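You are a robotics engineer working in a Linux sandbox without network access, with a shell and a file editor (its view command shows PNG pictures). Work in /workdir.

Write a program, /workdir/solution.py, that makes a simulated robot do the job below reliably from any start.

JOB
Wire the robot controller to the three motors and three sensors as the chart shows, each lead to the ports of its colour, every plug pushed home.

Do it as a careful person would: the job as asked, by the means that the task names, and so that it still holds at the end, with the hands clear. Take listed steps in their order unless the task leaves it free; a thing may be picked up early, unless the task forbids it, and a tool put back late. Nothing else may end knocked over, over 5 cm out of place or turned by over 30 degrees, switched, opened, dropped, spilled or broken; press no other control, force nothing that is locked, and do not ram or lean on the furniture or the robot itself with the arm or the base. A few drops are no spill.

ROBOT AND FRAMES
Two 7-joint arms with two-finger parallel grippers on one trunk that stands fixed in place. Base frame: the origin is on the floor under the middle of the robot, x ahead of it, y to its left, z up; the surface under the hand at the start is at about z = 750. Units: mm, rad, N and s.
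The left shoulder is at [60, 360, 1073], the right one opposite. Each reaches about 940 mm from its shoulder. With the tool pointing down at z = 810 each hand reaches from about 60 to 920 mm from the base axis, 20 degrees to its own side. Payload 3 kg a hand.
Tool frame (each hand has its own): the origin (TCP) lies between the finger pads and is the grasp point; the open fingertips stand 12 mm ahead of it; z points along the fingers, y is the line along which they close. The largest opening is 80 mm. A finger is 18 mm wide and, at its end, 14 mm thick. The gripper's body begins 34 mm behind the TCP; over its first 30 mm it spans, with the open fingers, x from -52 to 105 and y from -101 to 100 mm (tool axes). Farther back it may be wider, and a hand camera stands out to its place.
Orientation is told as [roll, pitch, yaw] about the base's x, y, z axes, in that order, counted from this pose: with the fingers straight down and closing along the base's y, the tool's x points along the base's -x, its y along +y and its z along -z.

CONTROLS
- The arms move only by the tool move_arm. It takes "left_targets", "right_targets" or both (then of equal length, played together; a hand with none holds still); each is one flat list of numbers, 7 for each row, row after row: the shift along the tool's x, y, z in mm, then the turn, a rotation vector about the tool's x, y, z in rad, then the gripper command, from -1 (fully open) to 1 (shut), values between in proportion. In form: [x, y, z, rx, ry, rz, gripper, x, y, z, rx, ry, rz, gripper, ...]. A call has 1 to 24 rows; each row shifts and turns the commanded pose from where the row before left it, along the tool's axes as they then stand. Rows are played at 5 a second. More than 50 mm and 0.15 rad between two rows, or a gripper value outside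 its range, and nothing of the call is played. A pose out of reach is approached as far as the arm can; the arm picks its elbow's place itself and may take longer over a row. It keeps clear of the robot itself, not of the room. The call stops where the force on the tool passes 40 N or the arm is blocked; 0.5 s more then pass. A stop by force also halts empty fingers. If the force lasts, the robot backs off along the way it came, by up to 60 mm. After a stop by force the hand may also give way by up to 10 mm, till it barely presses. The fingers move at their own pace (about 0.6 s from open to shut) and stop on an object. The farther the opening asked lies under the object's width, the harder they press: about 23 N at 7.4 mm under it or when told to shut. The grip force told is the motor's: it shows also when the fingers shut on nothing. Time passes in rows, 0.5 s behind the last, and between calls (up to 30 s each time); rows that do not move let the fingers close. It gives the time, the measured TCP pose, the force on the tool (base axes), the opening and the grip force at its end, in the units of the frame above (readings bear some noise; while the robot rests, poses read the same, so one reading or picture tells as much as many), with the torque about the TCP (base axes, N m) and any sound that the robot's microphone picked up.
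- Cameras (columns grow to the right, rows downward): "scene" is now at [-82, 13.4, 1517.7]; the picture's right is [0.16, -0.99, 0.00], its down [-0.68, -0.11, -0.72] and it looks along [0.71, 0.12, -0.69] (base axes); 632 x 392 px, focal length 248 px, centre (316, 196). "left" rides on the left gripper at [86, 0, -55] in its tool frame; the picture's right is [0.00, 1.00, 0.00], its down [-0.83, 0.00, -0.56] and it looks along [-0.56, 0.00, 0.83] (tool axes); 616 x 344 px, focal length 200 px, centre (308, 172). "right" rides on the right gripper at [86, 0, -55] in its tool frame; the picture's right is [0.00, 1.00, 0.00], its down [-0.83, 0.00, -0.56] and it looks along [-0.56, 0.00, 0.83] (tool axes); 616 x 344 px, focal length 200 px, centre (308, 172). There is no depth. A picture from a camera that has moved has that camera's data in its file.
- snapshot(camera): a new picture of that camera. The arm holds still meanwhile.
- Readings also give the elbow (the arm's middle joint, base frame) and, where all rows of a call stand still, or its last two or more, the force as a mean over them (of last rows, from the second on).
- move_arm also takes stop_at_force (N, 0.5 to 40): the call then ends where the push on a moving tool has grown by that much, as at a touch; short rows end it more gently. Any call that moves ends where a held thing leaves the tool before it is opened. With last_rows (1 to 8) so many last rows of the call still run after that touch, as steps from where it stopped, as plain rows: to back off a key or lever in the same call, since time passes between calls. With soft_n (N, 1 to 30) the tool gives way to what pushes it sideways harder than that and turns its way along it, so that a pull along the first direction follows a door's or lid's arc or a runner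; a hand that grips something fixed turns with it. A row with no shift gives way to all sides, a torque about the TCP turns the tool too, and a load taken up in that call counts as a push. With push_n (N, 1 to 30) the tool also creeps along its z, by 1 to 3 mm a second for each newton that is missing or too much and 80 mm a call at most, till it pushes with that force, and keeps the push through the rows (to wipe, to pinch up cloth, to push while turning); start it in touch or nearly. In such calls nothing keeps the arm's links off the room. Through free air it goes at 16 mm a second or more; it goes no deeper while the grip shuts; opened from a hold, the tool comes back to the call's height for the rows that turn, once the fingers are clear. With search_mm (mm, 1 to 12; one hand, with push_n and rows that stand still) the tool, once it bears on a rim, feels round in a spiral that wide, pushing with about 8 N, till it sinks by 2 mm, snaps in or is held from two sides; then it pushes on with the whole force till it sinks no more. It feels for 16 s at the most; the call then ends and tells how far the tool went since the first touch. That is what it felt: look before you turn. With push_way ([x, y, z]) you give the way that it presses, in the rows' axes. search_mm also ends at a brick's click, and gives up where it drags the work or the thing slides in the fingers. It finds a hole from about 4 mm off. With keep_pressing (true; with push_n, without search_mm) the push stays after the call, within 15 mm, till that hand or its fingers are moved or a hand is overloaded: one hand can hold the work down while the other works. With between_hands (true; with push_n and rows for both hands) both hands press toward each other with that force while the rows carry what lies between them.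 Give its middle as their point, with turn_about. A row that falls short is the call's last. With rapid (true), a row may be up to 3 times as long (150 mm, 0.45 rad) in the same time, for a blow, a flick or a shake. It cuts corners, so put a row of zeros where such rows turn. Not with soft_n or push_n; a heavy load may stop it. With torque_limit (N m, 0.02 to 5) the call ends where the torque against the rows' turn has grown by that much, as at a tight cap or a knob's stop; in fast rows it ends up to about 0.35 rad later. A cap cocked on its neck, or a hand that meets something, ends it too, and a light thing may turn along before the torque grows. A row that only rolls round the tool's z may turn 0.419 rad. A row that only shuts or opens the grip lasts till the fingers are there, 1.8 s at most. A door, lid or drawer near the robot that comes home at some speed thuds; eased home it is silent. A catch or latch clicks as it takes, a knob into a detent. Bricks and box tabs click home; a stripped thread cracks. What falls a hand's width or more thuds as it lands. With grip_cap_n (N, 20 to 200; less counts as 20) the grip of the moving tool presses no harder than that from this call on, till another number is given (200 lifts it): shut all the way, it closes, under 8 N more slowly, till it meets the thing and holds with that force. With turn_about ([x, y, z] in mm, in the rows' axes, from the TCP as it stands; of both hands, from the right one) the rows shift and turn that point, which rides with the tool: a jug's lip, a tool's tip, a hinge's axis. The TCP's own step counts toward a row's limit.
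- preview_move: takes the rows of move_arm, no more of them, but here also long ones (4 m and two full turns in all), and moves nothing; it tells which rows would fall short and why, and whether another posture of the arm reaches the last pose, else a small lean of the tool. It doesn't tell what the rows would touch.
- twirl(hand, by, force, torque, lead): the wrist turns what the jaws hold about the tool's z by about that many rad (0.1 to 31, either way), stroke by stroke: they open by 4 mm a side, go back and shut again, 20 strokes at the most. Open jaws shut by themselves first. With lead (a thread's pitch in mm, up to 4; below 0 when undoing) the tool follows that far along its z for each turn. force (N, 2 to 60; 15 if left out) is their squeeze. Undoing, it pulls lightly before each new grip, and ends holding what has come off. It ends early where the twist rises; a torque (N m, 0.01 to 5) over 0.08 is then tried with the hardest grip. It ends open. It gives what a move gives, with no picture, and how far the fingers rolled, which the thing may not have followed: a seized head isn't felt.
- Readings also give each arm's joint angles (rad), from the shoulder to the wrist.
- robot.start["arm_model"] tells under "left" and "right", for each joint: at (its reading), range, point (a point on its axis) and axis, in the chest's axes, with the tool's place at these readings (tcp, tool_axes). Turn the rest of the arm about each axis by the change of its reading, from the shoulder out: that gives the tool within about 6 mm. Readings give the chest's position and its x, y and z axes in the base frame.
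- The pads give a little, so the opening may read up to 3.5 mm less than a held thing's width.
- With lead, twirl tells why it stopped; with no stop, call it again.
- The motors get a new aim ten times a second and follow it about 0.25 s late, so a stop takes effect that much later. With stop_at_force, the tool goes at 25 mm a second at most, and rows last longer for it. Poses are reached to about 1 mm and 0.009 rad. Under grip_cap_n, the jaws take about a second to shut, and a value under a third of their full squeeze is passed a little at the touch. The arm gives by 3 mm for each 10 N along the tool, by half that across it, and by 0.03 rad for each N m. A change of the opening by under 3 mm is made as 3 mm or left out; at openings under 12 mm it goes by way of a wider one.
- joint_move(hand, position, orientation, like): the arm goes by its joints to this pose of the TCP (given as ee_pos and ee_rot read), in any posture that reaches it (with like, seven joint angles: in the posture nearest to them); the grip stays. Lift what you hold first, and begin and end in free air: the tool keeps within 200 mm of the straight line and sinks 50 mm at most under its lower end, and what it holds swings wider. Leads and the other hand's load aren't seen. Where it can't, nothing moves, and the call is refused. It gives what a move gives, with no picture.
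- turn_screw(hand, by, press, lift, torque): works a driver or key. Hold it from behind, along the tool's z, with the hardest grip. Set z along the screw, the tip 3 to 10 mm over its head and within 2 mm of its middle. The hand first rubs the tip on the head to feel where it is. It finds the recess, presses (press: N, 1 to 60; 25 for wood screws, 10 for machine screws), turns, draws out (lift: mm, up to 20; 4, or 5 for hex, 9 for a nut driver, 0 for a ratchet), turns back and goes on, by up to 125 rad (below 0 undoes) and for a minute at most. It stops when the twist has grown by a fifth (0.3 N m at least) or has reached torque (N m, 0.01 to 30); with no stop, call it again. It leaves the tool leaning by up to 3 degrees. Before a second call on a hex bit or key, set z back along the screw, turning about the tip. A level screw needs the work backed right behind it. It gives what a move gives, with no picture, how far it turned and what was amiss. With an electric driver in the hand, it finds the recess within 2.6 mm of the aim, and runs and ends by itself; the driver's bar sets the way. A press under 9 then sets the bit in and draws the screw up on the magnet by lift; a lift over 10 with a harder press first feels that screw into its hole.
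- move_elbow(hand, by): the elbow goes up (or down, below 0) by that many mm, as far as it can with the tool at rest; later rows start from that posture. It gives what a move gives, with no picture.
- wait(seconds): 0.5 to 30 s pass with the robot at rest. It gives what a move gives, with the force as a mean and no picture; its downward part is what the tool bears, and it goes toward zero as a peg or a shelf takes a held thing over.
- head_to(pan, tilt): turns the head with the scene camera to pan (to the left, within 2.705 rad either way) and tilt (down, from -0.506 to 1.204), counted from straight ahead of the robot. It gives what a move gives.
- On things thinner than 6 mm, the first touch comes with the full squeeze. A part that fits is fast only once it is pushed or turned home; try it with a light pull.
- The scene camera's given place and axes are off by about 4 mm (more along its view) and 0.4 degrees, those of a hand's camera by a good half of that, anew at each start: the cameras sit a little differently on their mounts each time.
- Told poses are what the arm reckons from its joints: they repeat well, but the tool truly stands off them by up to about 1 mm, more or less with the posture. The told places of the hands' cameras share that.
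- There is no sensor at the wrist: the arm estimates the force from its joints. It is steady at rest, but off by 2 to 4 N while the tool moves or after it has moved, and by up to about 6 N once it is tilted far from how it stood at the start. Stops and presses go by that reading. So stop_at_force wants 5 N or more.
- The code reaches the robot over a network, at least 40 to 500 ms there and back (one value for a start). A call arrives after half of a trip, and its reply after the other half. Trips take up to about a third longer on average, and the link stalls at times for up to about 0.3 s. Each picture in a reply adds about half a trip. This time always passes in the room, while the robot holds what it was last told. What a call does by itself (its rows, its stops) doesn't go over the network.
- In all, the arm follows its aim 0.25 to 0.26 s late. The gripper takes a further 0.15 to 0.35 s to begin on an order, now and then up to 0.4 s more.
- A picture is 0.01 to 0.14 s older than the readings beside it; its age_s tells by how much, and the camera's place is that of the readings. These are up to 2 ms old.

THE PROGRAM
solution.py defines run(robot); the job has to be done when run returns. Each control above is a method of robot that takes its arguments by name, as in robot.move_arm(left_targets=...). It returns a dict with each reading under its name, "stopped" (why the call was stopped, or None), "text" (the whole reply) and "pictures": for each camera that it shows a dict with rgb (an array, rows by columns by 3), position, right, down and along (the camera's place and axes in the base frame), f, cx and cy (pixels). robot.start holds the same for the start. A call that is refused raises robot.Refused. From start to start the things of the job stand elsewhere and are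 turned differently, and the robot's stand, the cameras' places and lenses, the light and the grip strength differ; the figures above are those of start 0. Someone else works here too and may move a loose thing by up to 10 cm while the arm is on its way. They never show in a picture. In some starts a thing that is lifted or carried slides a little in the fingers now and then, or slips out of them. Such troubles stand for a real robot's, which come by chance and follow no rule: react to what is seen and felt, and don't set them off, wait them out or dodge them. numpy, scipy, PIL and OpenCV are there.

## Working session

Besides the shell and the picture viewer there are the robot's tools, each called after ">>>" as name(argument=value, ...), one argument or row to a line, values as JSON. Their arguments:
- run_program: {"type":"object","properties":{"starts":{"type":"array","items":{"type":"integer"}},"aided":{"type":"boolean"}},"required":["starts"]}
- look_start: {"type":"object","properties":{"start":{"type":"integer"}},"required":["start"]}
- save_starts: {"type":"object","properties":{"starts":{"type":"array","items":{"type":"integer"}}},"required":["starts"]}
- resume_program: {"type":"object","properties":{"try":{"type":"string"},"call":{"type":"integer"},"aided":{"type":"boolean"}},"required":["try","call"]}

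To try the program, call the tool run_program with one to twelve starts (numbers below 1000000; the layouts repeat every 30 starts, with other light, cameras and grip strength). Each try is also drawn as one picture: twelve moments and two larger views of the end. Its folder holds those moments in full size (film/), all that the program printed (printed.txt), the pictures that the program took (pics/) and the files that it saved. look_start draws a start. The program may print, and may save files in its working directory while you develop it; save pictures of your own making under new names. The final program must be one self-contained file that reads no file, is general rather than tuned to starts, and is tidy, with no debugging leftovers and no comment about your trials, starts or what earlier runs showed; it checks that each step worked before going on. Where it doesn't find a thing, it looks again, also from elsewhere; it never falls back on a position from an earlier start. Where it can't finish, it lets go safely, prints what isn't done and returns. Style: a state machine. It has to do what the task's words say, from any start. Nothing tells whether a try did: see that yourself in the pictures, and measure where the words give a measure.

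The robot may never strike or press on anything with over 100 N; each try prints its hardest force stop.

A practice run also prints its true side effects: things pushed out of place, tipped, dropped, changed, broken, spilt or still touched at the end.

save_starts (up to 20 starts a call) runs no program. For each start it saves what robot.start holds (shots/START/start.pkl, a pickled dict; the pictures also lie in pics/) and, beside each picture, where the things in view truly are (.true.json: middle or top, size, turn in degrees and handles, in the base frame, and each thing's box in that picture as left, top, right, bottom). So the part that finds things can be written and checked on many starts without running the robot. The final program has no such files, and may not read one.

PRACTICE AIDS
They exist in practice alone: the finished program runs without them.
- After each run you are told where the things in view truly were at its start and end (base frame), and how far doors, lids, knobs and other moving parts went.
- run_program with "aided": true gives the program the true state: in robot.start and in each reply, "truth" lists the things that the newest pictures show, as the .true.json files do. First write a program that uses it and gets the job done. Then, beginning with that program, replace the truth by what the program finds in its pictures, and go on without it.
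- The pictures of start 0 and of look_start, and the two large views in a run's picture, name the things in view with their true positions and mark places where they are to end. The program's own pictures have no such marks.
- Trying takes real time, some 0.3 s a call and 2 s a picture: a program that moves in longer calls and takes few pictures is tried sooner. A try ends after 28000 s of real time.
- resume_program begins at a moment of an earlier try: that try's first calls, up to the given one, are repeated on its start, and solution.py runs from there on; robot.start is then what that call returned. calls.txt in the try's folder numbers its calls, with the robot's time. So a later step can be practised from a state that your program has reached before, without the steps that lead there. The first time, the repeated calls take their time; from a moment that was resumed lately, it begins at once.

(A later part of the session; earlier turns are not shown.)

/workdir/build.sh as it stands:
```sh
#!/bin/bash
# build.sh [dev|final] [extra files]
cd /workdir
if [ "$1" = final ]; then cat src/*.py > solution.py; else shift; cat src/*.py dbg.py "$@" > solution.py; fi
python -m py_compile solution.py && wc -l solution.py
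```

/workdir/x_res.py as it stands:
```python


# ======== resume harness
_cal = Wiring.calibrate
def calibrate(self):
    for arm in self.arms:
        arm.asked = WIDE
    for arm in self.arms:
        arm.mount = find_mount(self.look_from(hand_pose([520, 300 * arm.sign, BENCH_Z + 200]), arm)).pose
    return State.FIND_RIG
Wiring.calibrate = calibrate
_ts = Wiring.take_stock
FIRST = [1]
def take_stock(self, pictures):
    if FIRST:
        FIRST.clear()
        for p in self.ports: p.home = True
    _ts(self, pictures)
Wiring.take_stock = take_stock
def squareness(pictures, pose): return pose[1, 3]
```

View /workdir/v/a.png

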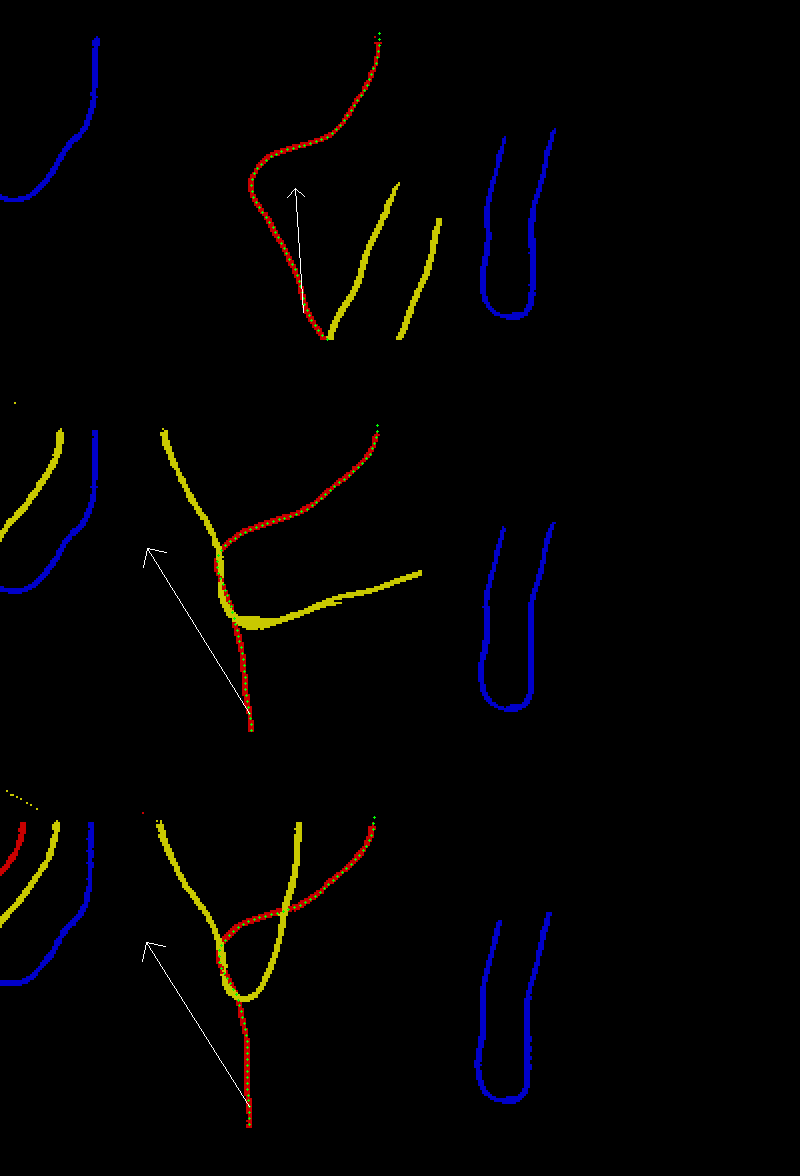

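```bash
cd /workdir && sed -n 660,690p runs/037_start212/calls.txt | cut -c1-150; sed -n 80,140p dbg.py
```

```text
660 1493.4 s move_arm
661 1496.8 s move_arm
662 1497.1 s snapshot
663 1498.9 s move_arm
664 1499.3 s snapshot
665 1501.1 s move_arm
666 1501.4 s snapshot
667 1503.3 s move_arm
668 1503.7 s snapshot
669 1505.5 s move_arm
670 1505.8 s snapshot
671 1508.3 s move_arm
672 1508.7 s snapshot
673 1510.7 s move_arm
674 1511.0 s snapshot
675 1513.8 s move_arm
676 1514.1 s snapshot
677 1515.9 s move_arm
678 1516.3 s snapshot
679 1520.3 s move_arm
680 1523.9 s move_arm
681 1524.2 s snapshot
682 1527.8 s move_arm
683 1528.1 s snapshot
684 1530.0 s move_arm
685 1530.4 s snapshot
686 1532.9 s move_arm
687 1533.3 s snapshot
688 1535.9 s move_arm
689 1536.2 s snapshot
690 1551.1 s move_arm
        log(f"{name.upper()} call {CALL[0]} t {LAST.get('time')}", pl(self.plan) if name == "approach" else pn(self.port) if name == "press" else "")
        if name in ("approach", "press", "finish") and self.scene:
            p = self.plan if name == "approach" else None
            ROUNDS.append(dict(call=CALL[0], name=name, text=pl(p) if p else name, pics=self.scene.numbers, way=p and p.way, opening=p and p.opening, goal=p and p.goal, retreat=p and p.retreat,
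                               plugs=[tuple(q) for q in self.scene.loose], filled=[q.filled for q in self.ports], port=self.port and self.ports.index(self.port), ports=[(q.kind, q.colour, q.pose, q.on_controller) for q in self.ports]))
            _pk.dump(ROUNDS, open("rounds.pkl", "wb"))
        r = f(self)
        if name == "choose":
            for o in OPT: log(f"   option {o}")
            OPT.clear()
        if name == "inspect":
            log("   inspect", [round(float(SHORT[p]), 1) if SHORT[p] is not None else None for p in self.ports]); SEQ.append("[" + " ".join(f"{pn(p)}{SHORT[p] or 0:.1f}" for p in self.ports if not p.home or (SHORT[p] or 0) > 0.9) + "]")
        if name == "find_rig": log("  ports", [(p.colour[0] + p.kind[0], p.pose[:2, 3].round(1).tolist()) for p in self.ports])
        if name == "approach": SEQ.append(f"{len(ROUNDS) - 1}:" + ("" if self.plan.goal is None else "MV:" if self.planner.aim is None else "C:") + pn(self.port) + ("" if len(self.plan.way) == 1 else "^" if self.plan.way[0][2, 3] > min(w[2, 3] for w in self.plan.way) + 4 else "~"))
        elif name == "press": SEQ.append(f"{len(ROUNDS) - 1}:PRESS:" + pn(self.port))
        elif name not in ("survey", "choose", "calibrate", "find_rig", "inspect"): SEQ.append(name[:3])
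        return r
    setattr(Wiring, name, g)
for _s in State:
    if _s is not State.DONE: _wrap(_s.name.lower())
_unw = Arm.unwind
def unwind(self):
    q = self.joints.copy(); _unw(self)
    if abs(q[2]) > 1.3: CALL[0] += 1; SEQ.append("(unwind)"); log("     unwind", q, self.joints, hs(self.pose))
Arm.unwind = unwind
_sight = Wiring.sight
def sight(self):
    t = _sight(self)
    if t is not None:
        e = untwist(invert(t) @ self.arm.pose @ self.held @ frame([NOSE, 0, 0]))
        log("     sight nose", e[:3], "deg", np.degrees(e[3:]), "port", t[:3, 3], "held", ps(frame(turn=euler(0, -0.314, 0) @ FINGERS_DOWN) @ self.held))
    return t
Wiring.sight = sight
_run = run
def run(robot):
    try: _run(robot)
    finally:
        s = " ".join(SEQ).replace(" gra car ins sea rel", "+").replace(" gra mov let", ">").replace(" let", "/")
        log(s); print(s)
```

```bash
cd /workdir && ./build.sh dev x_res.py
```

```text
1750 solution.py
```

>>> resume_program(
  try="037_start212",
  call=689,
)

```text
start 212: the program ran to its end; ended at 2567 s after 482 calls; force stops 0; side effects: none; picture: runs/038_start212/film.png
truly, at the start (base frame, mm): red motor lead middle [525.0, 314.0, 754.0]; red motor plug middle [654.0, 339.0, 757.0], turned -92.0 degrees; red motor plug middle [646.0, 292.0, 758.0], turned -86.0 degrees; yellow motor lead middle [558.0, 252.0, 754.0]; yellow motor plug middle [682.0, 234.0, 757.0], turned -108.0 degrees; yellow motor plug middle [671.0, 191.0, 757.0], turned -110.0 degrees; blue motor lead middle [571.0, 5.0, 757.0]; blue motor plug middle [670.0, 87.0, 757.0], turned -57.0 degrees; blue motor plug middle [686.0, 51.0, 759.0], turned -57.0 degrees; red sensor lead middle [529.0, -55.0, 755.0]; red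 sensor plug middle [643.0, 8.0, 758.0], turned -70.0 degrees; red sensor plug middle [657.0, -48.0, 758.0], turned -76.0 degrees; yellow sensor lead middle [621.0, -37.0, 754.0]; yellow sensor plug middle [748.0, -46.0, 757.0], turned -106.0 degrees; yellow sensor plug middle [737.0, -88.0, 757.0], turned -105.0 degrees; blue sensor lead middle [564.0, -279.0, 753.0]
truly, at the end (base frame, mm): red motor lead middle [676.0, 267.0, 774.0]; red motor plug middle [780.0, 396.0, 795.0], turned -90.0 degrees; red motor plug middle [780.0, 141.0, 795.0], turned -90.0 degrees; yellow motor lead middle [668.0, 214.0, 775.0]; yellow motor plug middle [780.0, 320.0, 795.0], turned -90.0 degrees; yellow motor plug middle [780.0, 107.0, 795.0], turned -90.0 degrees; blue motor lead middle [665.0, 153.0, 771.0]; blue motor plug middle [780.0, 246.0, 795.0], turned -90.0 degrees; blue motor plug middle [780.0, 73.0, 795.0], turned -91.0 degrees; red sensor lead middle [715.0, -61.0, 773.0]; red sensor plug middle [780.0, 39.0, 795.0], turned -90.0 degrees; yellow sensor lead middle [660.0, -59.0, 775.0]; yellow sensor plug middle [780.0, 5.0, 795.0], turned -90.0 degrees; yellow sensor plug middle [780.0, -134.0, 795.0], turned -90.0 degrees; blue sensor lead middle [674.0, -155.0, 780.0]; blue sensor plug middle [780.0, -29.0, 795.0], turned -90.0 degrees
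0:MV:rsC> 1:MV:rsC> 2:rsC+ 3:ymD+ 4:ysC+ 5:ysD+ 6:rmC+ 7:rmD+ 8:bsC+ 9:bsD+ [] fin
```

```bash
cd /workdir && ls runs | tail -3 && cat runs/038_start212/printed.txt && grep -n "inspect\|APPROACH" runs/038_start212/log.txt | cut -c1-220 && python rv.py 38:212:0-7
```

```text
037_start218
037_start219
038_start212
0:MV:rsC> 1:MV:rsC> 2:rsC+ 3:ymD+ 4:ysC+ 5:ysD+ 6:rmC+ 7:rmD+ 8:bsC+ 9:bsD+ [] fin
75:APPROACH call 51 t 1626.5 rsC 1.81 r (481.4,-134.9,763.7|r0 p-3 y13) open 23.0 back 35 land 35 side 4 skew 155 ret 0 goal (594.3,-114.5,763.7|r0 p-3 y82)
130:APPROACH call 92 t 1714.4 rsC 1.93 r (592.1,-151.3,763.2|r0 p-3 y51) open 23.0 back 60 land 60 side 0 skew 180 ret 0 goal (572.2,-84.1,763.2|r-0 p-3 y120)
185:APPROACH call 132 t 1798.6 rsC 0.21 l (567.4,-156.1,765.4|r0 p-18 y-113) open 27.0 back 3 land 3 side 0 skew 0 ret 0
252:APPROACH call 178 t 1899.8 ymD 0.00 l (704.4,352.8,765.6|r-0 p-18 y32) open 30.0 back 3 land 3 side 0 skew 0 ret 0
319:APPROACH call 224 t 1987.2 ysC 0.01 r (615.0,-231.8,765.4|r0 p-18 y-39) open 27.0 back 3 land 3 side -0 skew 0 ret 0
383:APPROACH call 269 t 2088.4 ysD 0.00 r (599.4,-265.3,765.4|r0 p-18 y-80) open 27.0 back 3 land 3 side 0 skew -0 ret 0
452:APPROACH call 318 t 2196.7 rmC 0.30 l (670.9,384.8,765.5|r0 p-18 y50) open 36.0 back 3 land 3 side 0 skew -17 ret 0
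514:APPROACH call 363 t 2303.2 rmD 0.00 l (604.0,344.0,765.4|r0 p-18 y76) open 30.0 back 3 land 3 side 0 skew -0 ret 0
575:APPROACH call 408 t 2397.7 bsC 0.00 r (678.7,-341.8,765.4|r0 p-18 y-14) open 27.0 back 3 land 3 side -0 skew -0 ret 0
623:APPROACH call 441 t 2476.0 bsD 0.00 r (661.3,-284.0,765.4|r0 p-18 y-68) open 27.0 back 3 land 3 side 0 skew 0 ret 0
676:   inspect [-0.0, -0.1, -0.1, 0.7, -0.0, 0.4, 0.2, 0.2, -0.1, -0.1, 0.0, -0.4]
```

View /workdir/v/a.png

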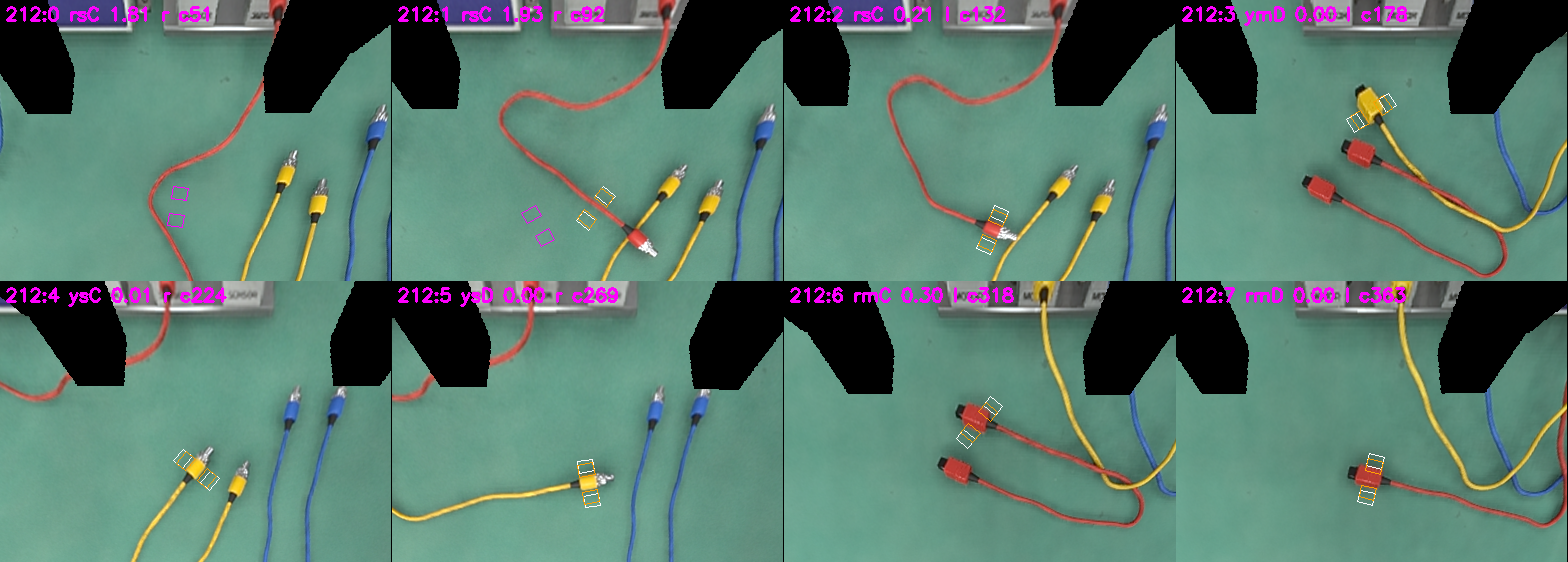

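View /workdir/runs/038_start212/film.png

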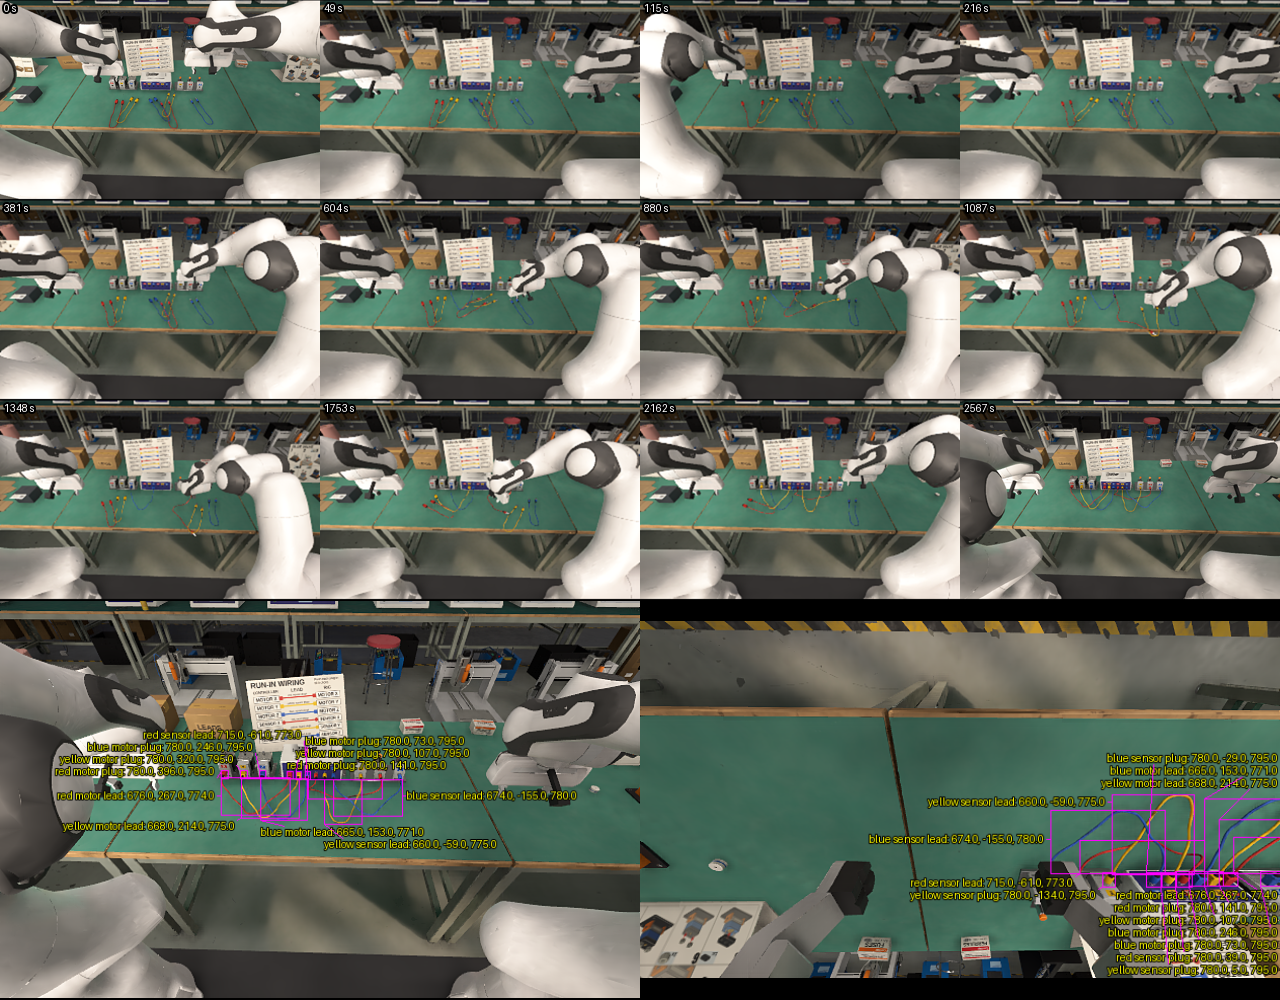

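```bash
cd /workdir && ./build.sh final && awk 'length>120' solution.py; grep -n "print(\|open(\|pickle\|truth" solution.py; cp solution.py old/final_039.py; cp -r src old/src_039; diff old/final_037.py solution.py
```

```text
1612 solution.py
1246:                print(f"A call was refused: {refusal}")
1602:            print("Not done: the controller, motors and sensors were not found.")
1605:                print(f"Not done: the {port} is not pushed home.")
685a686,688
>         for plug in seated:
>             if sum(other[:2] == plug[:2] for other in self.plugs) == 1:
>                 self.loose += self.stand_in(plug)
714c717
<     def trace(self, plug):
---
>     def trace(self, plug, steps=32):
721c724
<         for _ in range(32):
---
>         for _ in range(steps):
729a733,741
>     def stand_in(self, seated):
>         """For a lead whose free plug is not seen, as when it hangs over the bench's edge: a plug of score 0
>         where its cable is last seen. The list is empty if the cable can't be followed far."""
>         path = self.trace(seated, 80)
>         if len(path) * TRACE_STEP < 250:
>             return []
>         x, y, _ = path[-1] - path[-5]
>         return [seated._replace(pose=frame([*path[-3, :2], PLUG_Z], euler(yaw=np.arctan2(y, x))), score=0.0)]
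> 
1139c1151
<         plans = list(self.direct()) if self.aim is None else []
---
>         plans = list(self.direct()) if self.aim is None and self.plug.score > 0 else []
1440c1452
<         if distance(plan.way[-1], plan.plug.pose) < 45:
---
>         if plan.plug.score > 0 and distance(plan.way[-1], plan.plug.pose) < 45:
```

>>> run_program(
  starts=[220,221,222,223,224,225,226,227,228,229],
)

```text
start 220: the program ran to its end; ended at 1736 s after 888 calls; force stops 0; side effects: none; picture: runs/039_start220/film.png
truly, at the start (base frame, mm): red motor lead middle [453.0, 349.0, 753.0]; red motor plug middle [579.0, 370.0, 757.0], turned -91.0 degrees; red motor plug middle [578.0, 326.0, 757.0], turned -91.0 degrees; yellow motor lead middle [551.0, 294.0, 753.0]; yellow motor plug middle [680.0, 287.0, 757.0], turned -113.0 degrees; yellow motor plug middle [663.0, 247.0, 757.0], turned -113.0 degrees; blue motor lead middle [536.0, 181.0, 753.0]; blue motor plug middle [660.0, 203.0, 757.0], turned -90.0 degrees; blue motor plug middle [661.0, 159.0, 757.0], turned -90.0 degrees; red sensor lead middle [579.0, 0.0, 753.0]; red sensor plug middle [680.0, 77.0, 757.0], turned -63.0 degrees; red sensor plug middle [700.0, 37.0, 757.0], turned -63.0 degrees; yellow sensor lead middle [475.0, -153.0, 753.0]; yellow sensor plug middle [597.0, -116.0, 757.0], turned -83.0 degrees; yellow sensor plug middle [603.0, -160.0, 757.0], turned -83.0 degrees; blue sensor lead middle [537.0, -268.0, 753.0]
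truly, at the end (base frame, mm): red motor lead middle [625.0, 267.0, 776.0]; red motor plug middle [730.0, 396.0, 795.0], turned -90.0 degrees; red motor plug middle [730.0, 141.0, 795.0], turned -90.0 degrees; yellow motor lead middle [619.0, 207.0, 775.0]; yellow motor plug middle [730.0, 320.0, 795.0], turned -90.0 degrees; yellow motor plug middle [730.0, 107.0, 795.0], turned -91.0 degrees; blue motor lead middle [613.0, 159.0, 772.0]; blue motor plug middle [730.0, 245.0, 795.0], turned -90.0 degrees; blue motor plug middle [730.0, 73.0, 795.0], turned -90.0 degrees; red sensor lead middle [624.0, -85.0, 774.0]; red sensor plug middle [730.0, 38.0, 795.0], turned -89.0 degrees; red sensor plug middle [730.0, -209.0, 795.0], turned -90.0 degrees; yellow sensor lead middle [611.0, -63.0, 773.0]; yellow sensor plug middle [730.0, 5.0, 795.0], turned -90.0 degrees; yellow sensor plug middle [730.0, -134.0, 795.0], turned -90.0 degrees; blue sensor lead middle [625.0, -156.0, 776.0]

start 221: the program ran to its end; ended at 1724 s after 880 calls; force stops 0; side effects: none; picture: runs/039_start221/film.png
truly, at the start (base frame, mm): red motor lead middle [472.0, 367.0, 753.0]; red motor plug middle [595.0, 337.0, 757.0], turned -114.0 degrees; red motor plug middle [578.0, 297.0, 757.0], turned -114.0 degrees; yellow motor lead middle [567.0, 161.0, 753.0]; yellow motor plug middle [659.0, 248.0, 757.0], turned -57.0 degrees; yellow motor plug middle [683.0, 212.0, 757.0], turned -57.0 degrees; blue motor lead middle [543.0, 57.0, 753.0]; blue motor plug middle [657.0, 113.0, 757.0], turned -74.0 degrees; blue motor plug middle [669.0, 71.0, 757.0], turned -74.0 degrees; red sensor lead middle [580.0, -27.0, 753.0]; red sensor plug middle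 [707.0, -14.0, 757.0], turned -94.0 degrees; red sensor plug middle [704.0, -58.0, 757.0], turned -94.0 degrees; yellow sensor lead middle [532.0, -167.0, 753.0]; yellow sensor plug middle [647.0, -112.0, 757.0], turned -74.0 degrees; yellow sensor plug middle [659.0, -154.0, 757.0], turned -74.0 degrees; blue sensor lead middle [569.0, -322.0, 753.0]
truly, at the end (base frame, mm): red motor lead middle [675.0, 268.0, 777.0]; red motor plug middle [780.0, 396.0, 795.0], turned -90.0 degrees; red motor plug middle [780.0, 141.0, 795.0], turned -90.0 degrees; yellow motor lead middle [668.0, 213.0, 774.0]; yellow motor plug middle [780.0, 320.0, 795.0], turned -90.0 degrees; yellow motor plug middle [780.0, 107.0, 795.0], turned -91.0 degrees; blue motor lead middle [664.0, 160.0, 773.0]; blue motor plug middle [780.0, 245.0, 795.0], turned -90.0 degrees; blue motor plug middle [780.0, 73.0, 795.0], turned -91.0 degrees; red sensor lead middle [674.0, -85.0, 774.0]; red sensor plug middle [780.0, 39.0, 795.0], turned -90.0 degrees; yellow sensor lead middle [660.0, -63.0, 773.0]; yellow sensor plug middle [780.0, 5.0, 795.0], turned -90.0 degrees; yellow sensor plug middle [780.0, -134.0, 795.0], turned -90.0 degrees; blue sensor lead middle [675.0, -156.0, 776.0]; blue sensor plug middle [780.0, -29.0, 795.0], turned -90.0 degrees

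start 222: the program ran to its end; ended at 1412 s after 805 calls; force stops 0; side effects: none; picture: runs/039_start222/film.png
truly, at the start (base frame, mm): red motor lead middle [579.0, 379.0, 753.0]; red motor plug middle [696.0, 330.0, 757.0], turned -122.0 degrees; red motor plug middle [673.0, 293.0, 757.0], turned -123.0 degrees; yellow motor lead middle [513.0, 56.0, 757.0]; yellow motor plug middle [597.0, 150.0, 758.0], turned 146.0 degrees; yellow motor plug middle [615.0, 116.0, 758.0], turned 110.0 degrees; blue motor lead middle [572.0, 64.0, 753.0]; blue motor plug middle [697.0, 44.0, 757.0], turned -109.0 degrees; blue motor plug middle [682.0, 2.0, 757.0], turned -109.0 degrees; red sensor lead middle [529.0, -157.0, 753.0]; red sensor plug middle [643.0, -100.0, 757.0], turned -73.0 degrees; red sensor plug middle [655.0, -142.0, 757.0], turned -73.0 degrees; yellow sensor lead middle [503.0, -280.0, 753.0]; yellow sensor plug middle [610.0, -211.0, 757.0], turned -67.0 degrees; yellow sensor plug middle [627.0, -251.0, 757.0], turned -67.0 degrees; blue sensor lead middle [535.0, -358.0, 753.0]
truly, at the end (base frame, mm): red motor lead middle [625.0, 167.0, 777.0]; red motor plug middle [730.0, 296.0, 795.0], turned -90.0 degrees; red motor plug middle [730.0, 41.0, 795.0], turned -90.0 degrees; yellow motor lead middle [636.0, 113.0, 780.0]; yellow motor plug middle [730.0, 221.0, 795.0], turned 90.0 degrees; yellow motor plug middle [730.0, 7.0, 795.0], turned 90.0 degrees; blue motor lead middle [613.0, 62.0, 773.0]; blue motor plug middle [730.0, 146.0, 795.0], turned -90.0 degrees; blue motor plug middle [730.0, -27.0, 795.0], turned -91.0 degrees; red sensor lead middle [624.0, -185.0, 773.0]; red sensor plug middle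 [730.0, -61.0, 795.0], turned -90.0 degrees; red sensor plug middle [730.0, -309.0, 795.0], turned -90.0 degrees; yellow sensor lead middle [610.0, -163.0, 773.0]; yellow sensor plug middle [730.0, -95.0, 795.0], turned -90.0 degrees; yellow sensor plug middle [730.0, -234.0, 795.0], turned -90.0 degrees; blue sensor lead middle [625.0, -255.0, 775.0]

start 223: the program ran to its end; ended at 1682 s after 952 calls; force stops 0; side effects: none; picture: runs/039_start223/film.png
truly, at the start (base frame, mm): red motor lead middle [470.0, 406.0, 753.0]; red motor plug middle [593.0, 438.0, 757.0], turned -85.0 degrees; red motor plug middle [596.0, 394.0, 757.0], turned -85.0 degrees; yellow motor lead middle [499.0, 219.0, 753.0]; yellow motor plug middle [606.0, 287.0, 757.0], turned -67.0 degrees; yellow motor plug middle [623.0, 247.0, 757.0], turned -67.0 degrees; blue motor lead middle [433.0, 183.0, 755.0]; blue motor plug middle [558.0, 173.0, 758.0], turned -105.0 degrees; blue motor plug middle [549.0, 130.0, 757.0], turned -106.0 degrees; red sensor lead middle [492.0, 100.0, 753.0]; red sensor plug middle [610.0, 57.0, 757.0], turned -121.0 degrees; red sensor plug middle [591.0, 18.0, 757.0], turned -120.0 degrees; yellow sensor lead middle [515.0, -153.0, 754.0]; yellow sensor plug middle [604.0, -68.0, 757.0], turned -63.0 degrees; yellow sensor plug middle [645.0, -115.0, 757.0], turned -66.0 degrees; blue sensor lead middle [431.0, -211.0, 753.0]
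truly, at the end (base frame, mm): red motor lead middle [575.0, 318.0, 777.0]; red motor plug middle [680.0, 446.0, 795.0], turned -90.0 degrees; red motor plug middle [680.0, 191.0, 795.0], turned -90.0 degrees; yellow motor lead middle [568.0, 265.0, 774.0]; yellow motor plug middle [680.0, 371.0, 795.0], turned -90.0 degrees; yellow motor plug middle [680.0, 157.0, 795.0], turned -92.0 degrees; blue motor lead middle [564.0, 210.0, 773.0]; blue motor plug middle [680.0, 295.0, 795.0], turned -90.0 degrees; blue motor plug middle [680.0, 123.0, 795.0], turned -90.0 degrees; red sensor lead middle [574.0, -35.0, 774.0]; red sensor plug middle [681.0, 89.0, 795.0], turned -90.0 degrees; red sensor plug middle [680.0, -159.0, 795.0], turned -90.0 degrees; yellow sensor lead middle [560.0, -13.0, 774.0]; yellow sensor plug middle [680.0, 55.0, 795.0], turned -90.0 degrees; yellow sensor plug middle [680.0, -84.0, 795.0], turned -90.0 degrees; blue sensor lead middle [575.0, -105.0, 776.0]

start 224: the program ran to its end; ended at 1663 s after 828 calls; force stops 0; side effects: none; picture: runs/039_start224/film.png
truly, at the start (base frame, mm): red motor lead middle [572.0, 347.0, 753.0]; red motor plug middle [685.0, 406.0, 757.0], turned -71.0 degrees; red motor plug middle [696.0, 366.0, 757.0], turned -73.0 degrees; yellow motor lead middle [610.0, 304.0, 756.0]; yellow motor plug middle [726.0, 266.0, 757.0], turned -120.0 degrees; yellow motor plug middle [713.0, 224.0, 757.0], turned -119.0 degrees; blue motor lead middle [638.0, 27.0, 756.0]; blue motor plug middle [717.0, 129.0, 757.0], turned -49.0 degrees; blue motor plug middle [749.0, 89.0, 758.0], turned -52.0 degrees; red sensor lead middle [613.0, 76.0, 755.0]; red sensor plug middle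 [727.0, 23.0, 758.0], turned -124.0 degrees; red sensor plug middle [705.0, -15.0, 757.0], turned -124.0 degrees; yellow sensor lead middle [574.0, -95.0, 753.0]; yellow sensor plug middle [701.0, -104.0, 757.0], turned -104.0 degrees; yellow sensor plug middle [690.0, -147.0, 757.0], turned -104.0 degrees; blue sensor lead middle [620.0, -229.0, 753.0]
truly, at the end (base frame, mm): red motor lead middle [675.0, 268.0, 777.0]; red motor plug middle [780.0, 396.0, 795.0], turned -90.0 degrees; red motor plug middle [780.0, 141.0, 795.0], turned -90.0 degrees; yellow motor lead middle [668.0, 214.0, 775.0]; yellow motor plug middle [780.0, 320.0, 795.0], turned -90.0 degrees; yellow motor plug middle [780.0, 107.0, 795.0], turned -90.0 degrees; blue motor lead middle [664.0, 160.0, 773.0]; blue motor plug middle [780.0, 245.0, 795.0], turned -90.0 degrees; blue motor plug middle [780.0, 73.0, 795.0], turned -91.0 degrees; red sensor lead middle [674.0, -85.0, 774.0]; red sensor plug middle [780.0, 38.0, 795.0], turned -89.0 degrees; red sensor plug middle [780.0, -209.0, 795.0], turned -90.0 degrees; yellow sensor lead middle [661.0, -63.0, 773.0]; yellow sensor plug middle [780.0, 5.0, 795.0], turned -90.0 degrees; yellow sensor plug middle [780.0, -134.0, 795.0], turned -90.0 degrees; blue sensor lead middle [675.0, -156.0, 775.0]

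start 225: the program ran to its end; ended at 1603 s after 904 calls; force stops 0; side effects: none; picture: runs/039_start225/film.png
truly, at the start (base frame, mm): red motor lead middle [492.0, 286.0, 753.0]; red motor plug middle [604.0, 344.0, 757.0], turned -73.0 degrees; red motor plug middle [618.0, 302.0, 757.0], turned -73.0 degrees; yellow motor lead middle [507.0, 212.0, 753.0]; yellow motor plug middle [633.0, 227.0, 757.0], turned -94.0 degrees; yellow motor plug middle [630.0, 183.0, 757.0], turned -94.0 degrees; blue motor lead middle [509.0, 96.0, 753.0]; blue motor plug middle [631.0, 131.0, 757.0], turned -84.0 degrees; blue motor plug middle [635.0, 88.0, 757.0], turned -84.0 degrees; red sensor lead middle [531.0, 3.0, 753.0]; red sensor plug middle [655.0, 33.0, 757.0], turned -86.0 degrees; red sensor plug middle [658.0, -11.0, 757.0], turned -86.0 degrees; yellow sensor lead middle [528.0, -87.0, 753.0]; yellow sensor plug middle [655.0, -83.0, 757.0], turned -98.0 degrees; yellow sensor plug middle [649.0, -127.0, 757.0], turned -98.0 degrees; blue sensor lead middle [512.0, -267.0, 753.0]
truly, at the end (base frame, mm): red motor lead middle [575.0, 268.0, 777.0]; red motor plug middle [680.0, 396.0, 795.0], turned -90.0 degrees; red motor plug middle [680.0, 141.0, 795.0], turned -90.0 degrees; yellow motor lead middle [568.0, 213.0, 775.0]; yellow motor plug middle [680.0, 320.0, 795.0], turned -90.0 degrees; yellow motor plug middle [680.0, 107.0, 795.0], turned -90.0 degrees; blue motor lead middle [564.0, 159.0, 773.0]; blue motor plug middle [680.0, 245.0, 795.0], turned -89.0 degrees; blue motor plug middle [680.0, 73.0, 795.0], turned -90.0 degrees; red sensor lead middle [574.0, -85.0, 773.0]; red sensor plug middle [680.0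, 38.0, 795.0], turned -89.0 degrees; red sensor plug middle [680.0, -209.0, 795.0], turned -91.0 degrees; yellow sensor lead middle [560.0, -63.0, 772.0]; yellow sensor plug middle [680.0, 5.0, 795.0], turned -90.0 degrees; yellow sensor plug middle [680.0, -134.0, 795.0], turned -90.0 degrees; blue sensor lead middle [575.0, -156.0, 775.0]

start 226: the program ran to its end; ended at 1814 s after 981 calls; force stops 0; side effects: none; picture: runs/039_start226/film.png
truly, at the start (base frame, mm): red motor lead middle [465.0, 214.0, 753.0]; red motor plug middle [590.0, 232.0, 757.0], turned -92.0 degrees; red motor plug middle [589.0, 188.0, 757.0], turned -92.0 degrees; yellow motor lead middle [620.0, 265.0, 753.0]; yellow motor plug middle [747.0, 274.0, 757.0], turned -96.0 degrees; yellow motor plug middle [742.0, 230.0, 757.0], turned -96.0 degrees; blue motor lead middle [538.0, 100.0, 753.0]; blue motor plug middle [661.0, 68.0, 757.0], turned -114.0 degrees; blue motor plug middle [643.0, 28.0, 757.0], turned -114.0 degrees; red sensor lead middle [611.0, -104.0, 753.0]; red sensor plug middle [732.0, -63.0, 757.0], turned -81.0 degrees; red sensor plug middle [739.0, -106.0, 757.0], turned -81.0 degrees; yellow sensor lead middle [566.0, -219.0, 753.0]; yellow sensor plug middle [661.0, -134.0, 757.0], turned -58.0 degrees; yellow sensor plug middle [685.0, -171.0, 757.0], turned -58.0 degrees; blue sensor lead middle [484.0, -321.0, 753.0]
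truly, at the end (base frame, mm): red motor lead middle [675.0, 218.0, 775.0]; red motor plug middle [780.0, 345.0, 795.0], turned -90.0 degrees; red motor plug middle [780.0, 91.0, 795.0], turned -92.0 degrees; yellow motor lead middle [668.0, 163.0, 775.0]; yellow motor plug middle [780.0, 270.0, 795.0], turned -90.0 degrees; yellow motor plug middle [780.0, 56.0, 795.0], turned -90.0 degrees; blue motor lead middle [664.0, 110.0, 772.0]; blue motor plug middle [780.0, 195.0, 795.0], turned -90.0 degrees; blue motor plug middle [780.0, 23.0, 795.0], turned -90.0 degrees; red sensor lead middle [674.0, -135.0, 773.0]; red sensor plug middle [780.0, -11.0, 795.0], turned -90.0 degrees; yellow sensor lead middle [660.0, -112.0, 773.0]; yellow sensor plug middle [780.0, -45.0, 795.0], turned -90.0 degrees; yellow sensor plug middle [780.0, -184.0, 795.0], turned -90.0 degrees; blue sensor lead middle [675.0, -205.0, 775.0]; blue sensor plug middle [780.0, -79.0, 795.0], turned -90.0 degrees

start 227: the program ran to its end; ended at 2130 s after 1119 calls; force stops 0; side effects: none; picture: runs/039_start227/film.png
truly, at the start (base frame, mm): red motor lead middle [562.0, 300.0, 753.0]; red motor plug middle [673.0, 363.0, 757.0], turned -70.0 degrees; red motor plug middle [687.0, 322.0, 757.0], turned -70.0 degrees; yellow motor lead middle [590.0, 154.0, 753.0]; yellow motor plug middle [697.0, 222.0, 757.0], turned -68.0 degrees; yellow motor plug middle [714.0, 181.0, 757.0], turned -68.0 degrees; blue motor lead middle [571.0, 107.0, 757.0]; blue motor plug middle [693.0, 107.0, 757.0], turned -98.0 degrees; blue motor plug middle [687.0, 64.0, 757.0], turned -97.0 degrees; red sensor lead middle [483.0, 76.0, 754.0]; red sensor plug middle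 [601.0, 123.0, 758.0], turned -78.0 degrees; red sensor plug middle [611.0, 80.0, 757.0], turned -77.0 degrees; yellow sensor lead middle [487.0, -132.0, 753.0]; yellow sensor plug middle [612.0, -109.0, 757.0], turned -89.0 degrees; yellow sensor plug middle [613.0, -153.0, 757.0], turned -90.0 degrees; blue sensor lead middle [530.0, -219.0, 753.0]
truly, at the end (base frame, mm): red motor lead middle [625.0, 268.0, 777.0]; red motor plug middle [730.0, 396.0, 795.0], turned -90.0 degrees; red motor plug middle [730.0, 141.0, 795.0], turned -90.0 degrees; yellow motor lead middle [619.0, 213.0, 774.0]; yellow motor plug middle [730.0, 320.0, 795.0], turned -90.0 degrees; yellow motor plug middle [730.0, 106.0, 795.0], turned -90.0 degrees; blue motor lead middle [618.0, 142.0, 773.0]; blue motor plug middle [730.0, 245.0, 795.0], turned -90.0 degrees; blue motor plug middle [730.0, 72.0, 795.0], turned -89.0 degrees; red sensor lead middle [635.0, -53.0, 778.0]; red sensor plug middle [730.0, 39.0, 795.0], turned -90.0 degrees; red sensor plug middle [730.0, -209.0, 794.0], turned -90.0 degrees; yellow sensor lead middle [610.0, -64.0, 774.0]; yellow sensor plug middle [730.0, 5.0, 795.0], turned -90.0 degrees; yellow sensor plug middle [730.0, -134.0, 795.0], turned -90.0 degrees; blue sensor lead middle [624.0, -155.0, 777.0]

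start 228: the program ran to its end; ended at 1813 s after 937 calls; force stops 0; side effects: none; picture: runs/039_start228/film.png
truly, at the start (base frame, mm): red motor lead middle [472.0, 351.0, 753.0]; red motor plug middle [602.0, 350.0, 757.0], turned -94.0 degrees; red motor plug middle [590.0, 328.0, 757.0], turned -89.0 degrees; yellow motor lead middle [552.0, 268.0, 753.0]; yellow motor plug middle [677.0, 270.0, 757.0], turned -95.0 degrees; yellow motor plug middle [673.0, 227.0, 757.0], turned -100.0 degrees; blue motor lead middle [526.0, 97.0, 753.0]; blue motor plug middle [640.0, 153.0, 757.0], turned -74.0 degrees; blue motor plug middle [652.0, 110.0, 757.0], turned -74.0 degrees; red sensor lead middle [628.0, 131.0, 759.0]; red sensor plug middle [747.0, 93.0, 757.0], turned -117.0 degrees; red sensor plug middle [727.0, 53.0, 757.0], turned -117.0 degrees; yellow sensor lead middle [529.0, -45.0, 753.0]; yellow sensor plug middle [653.0, -17.0, 757.0], turned -87.0 degrees; yellow sensor plug middle [655.0, -61.0, 757.0], turned -87.0 degrees; blue sensor lead middle [501.0, -213.0, 753.0]
truly, at the end (base frame, mm): red motor lead middle [675.0, 268.0, 776.0]; red motor plug middle [780.0, 396.0, 795.0], turned -90.0 degrees; red motor plug middle [780.0, 141.0, 795.0], turned -90.0 degrees; yellow motor lead middle [668.0, 214.0, 775.0]; yellow motor plug middle [780.0, 321.0, 795.0], turned -90.0 degrees; yellow motor plug middle [780.0, 107.0, 795.0], turned -90.0 degrees; blue motor lead middle [664.0, 161.0, 772.0]; blue motor plug middle [780.0, 246.0, 795.0], turned -90.0 degrees; blue motor plug middle [780.0, 73.0, 795.0], turned -90.0 degrees; red sensor lead middle [672.0, -84.0, 776.0]; red sensor plug middle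 [780.0, 39.0, 795.0], turned -90.0 degrees; yellow sensor lead middle [660.0, -63.0, 773.0]; yellow sensor plug middle [780.0, 5.0, 795.0], turned -90.0 degrees; yellow sensor plug middle [780.0, -134.0, 795.0], turned -90.0 degrees; blue sensor lead middle [675.0, -155.0, 776.0]; blue sensor plug middle [780.0, -29.0, 795.0], turned -90.0 degrees

start 229: the program ran to its end; ended at 1651 s after 923 calls; force stops 0; side effects: none; picture: runs/039_start229/film.png
truly, at the start (base frame, mm): red motor lead middle [558.0, 254.0, 753.0]; red motor plug middle [676.0, 207.0, 757.0], turned -122.0 degrees; red motor plug middle [652.0, 169.0, 757.0], turned -122.0 degrees; yellow motor lead middle [610.0, 37.0, 753.0]; yellow motor plug middle [717.0, 104.0, 757.0], turned -68.0 degrees; yellow motor plug middle [734.0, 63.0, 757.0], turned -68.0 degrees; blue motor lead middle [582.0, -77.0, 753.0]; blue motor plug middle [696.0, -22.0, 757.0], turned -74.0 degrees; blue motor plug middle [708.0, -64.0, 757.0], turned -74.0 degrees; red sensor lead middle [542.0, -213.0, 754.0]; red sensor plug middle [652.0, -149.0, 757.0], turned -68.0 degrees; red sensor plug middle [665.0, -186.0, 757.0], turned -66.0 degrees; yellow sensor lead middle [491.0, -241.0, 755.0]; yellow sensor plug middle [620.0, -247.0, 758.0], turned -100.0 degrees; yellow sensor plug middle [608.0, -284.0, 757.0], turned -100.0 degrees; blue sensor lead middle [543.0, -449.0, 753.0]
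truly, at the end (base frame, mm): red motor lead middle [675.0, 118.0, 777.0]; red motor plug middle [780.0, 246.0, 795.0], turned -90.0 degrees; red motor plug middle [780.0, -9.0, 795.0], turned -90.0 degrees; yellow motor lead middle [668.0, 64.0, 775.0]; yellow motor plug middle [780.0, 170.0, 795.0], turned -89.0 degrees; yellow motor plug middle [780.0, -43.0, 795.0], turned -91.0 degrees; blue motor lead middle [663.0, 10.0, 773.0]; blue motor plug middle [780.0, 95.0, 795.0], turned -90.0 degrees; blue motor plug middle [780.0, -77.0, 795.0], turned -90.0 degrees; red sensor lead middle [674.0, -236.0, 775.0]; red sensor plug middle [780.0, -111.0, 795.0], turned -90.0 degrees; red sensor plug middle [780.0, -359.0, 795.0], turned -90.0 degrees; yellow sensor lead middle [661.0, -211.0, 771.0]; yellow sensor plug middle [780.0, -145.0, 795.0], turned -90.0 degrees; blue sensor lead middle [675.0, -306.0, 775.0]; blue sensor plug middle [780.0, -179.0, 795.0], turned -90.0 degrees
```

```bash
cd /workdir && tail -n 3 runs/039_start*/printed.txt | grep -v '^$' ; python fin.py 39
```

```text
==> runs/039_start220/printed.txt <==
==> runs/039_start221/printed.txt <==
==> runs/039_start222/printed.txt <==
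==> runs/039_start223/printed.txt <==
==> runs/039_start224/printed.txt <==
==> runs/039_start225/printed.txt <==
==> runs/039_start226/printed.txt <==
==> runs/039_start227/printed.txt <==
==> runs/039_start228/printed.txt <==
==> runs/039_start229/printed.txt <==
220 rmD  0.1 ymD -0.4 bmD -0.2 rmC -0.1 ymC  0.4 bmC  0.6 rsC  0.0 ysC -0.0 bsC -0.0 ysD  0.6 rsD  0.2 bsD  0.5
221 rmD  0.0 ymD -0.2 bmD -0.3 rmC  0.5 ymC  0.3 bmC  0.6 rsC -0.0 ysC  0.2 bsC  0.2 ysD  0.1 rsD  0.2 bsD  0.0
222 rmD  0.5 ymD  0.2 bmD -0.4 rmC -0.7 ymC -0.2 bmC  0.2 rsC  0.1 ysC  0.1 bsC  0.1 ysD -0.6 rsD -0.1 bsD -0.2
223 rmD  0.1 ymD  0.0 bmD -0.0 rmC  0.4 ymC  0.8 bmC -0.1 rsC  0.2 ysC -0.5 bsC -0.6 ysD -0.0 rsD  0.1 bsD -0.5
224 rmD  0.0 ymD  0.1 bmD  0.0 rmC  0.6 ymC  0.3 bmC  0.5 rsC -0.1 ysC -0.1 bsC -0.1 ysD -0.1 rsD  0.1 bsD  0.2
225 rmD  0.5 ymD  0.3 bmD  0.1 rmC  0.1 ymC  0.2 bmC  0.4 rsC  0.3 ysC  0.2 bsC  0.1 ysD  0.0 rsD  0.1 bsD -0.1
226 rmD -0.3 ymD -0.0 bmD  0.0 rmC -1.8 ymC -0.1 bmC -0.6 rsC -0.1 ysC  0.2 bsC -0.0 ysD -0.2 rsD  0.1 bsD  0.1
227 rmD  0.0 ymD -0.3 bmD -0.4 rmC -0.2 ymC  0.0 bmC  0.6 rsC  0.2 ysC -0.1 bsC  0.6 ysD -0.2 rsD  0.7 bsD  0.1
228 rmD -0.1 ymD -0.3 bmD -0.1 rmC  0.6 ymC  0.1 bmC  0.3 rsC  0.1 ysC  0.1 bsC  0.2 ysD -0.4 rsD -0.0 bsD -0.3
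229 rmD  0.5 ymD  0.5 bmD -0.1 rmC  0.1 ymC  0.5 bmC  0.3 rsC -0.2 ysC  0.3 bsC  0.5 ysD  0.4 rsD  0.2 bsD -0.2
```

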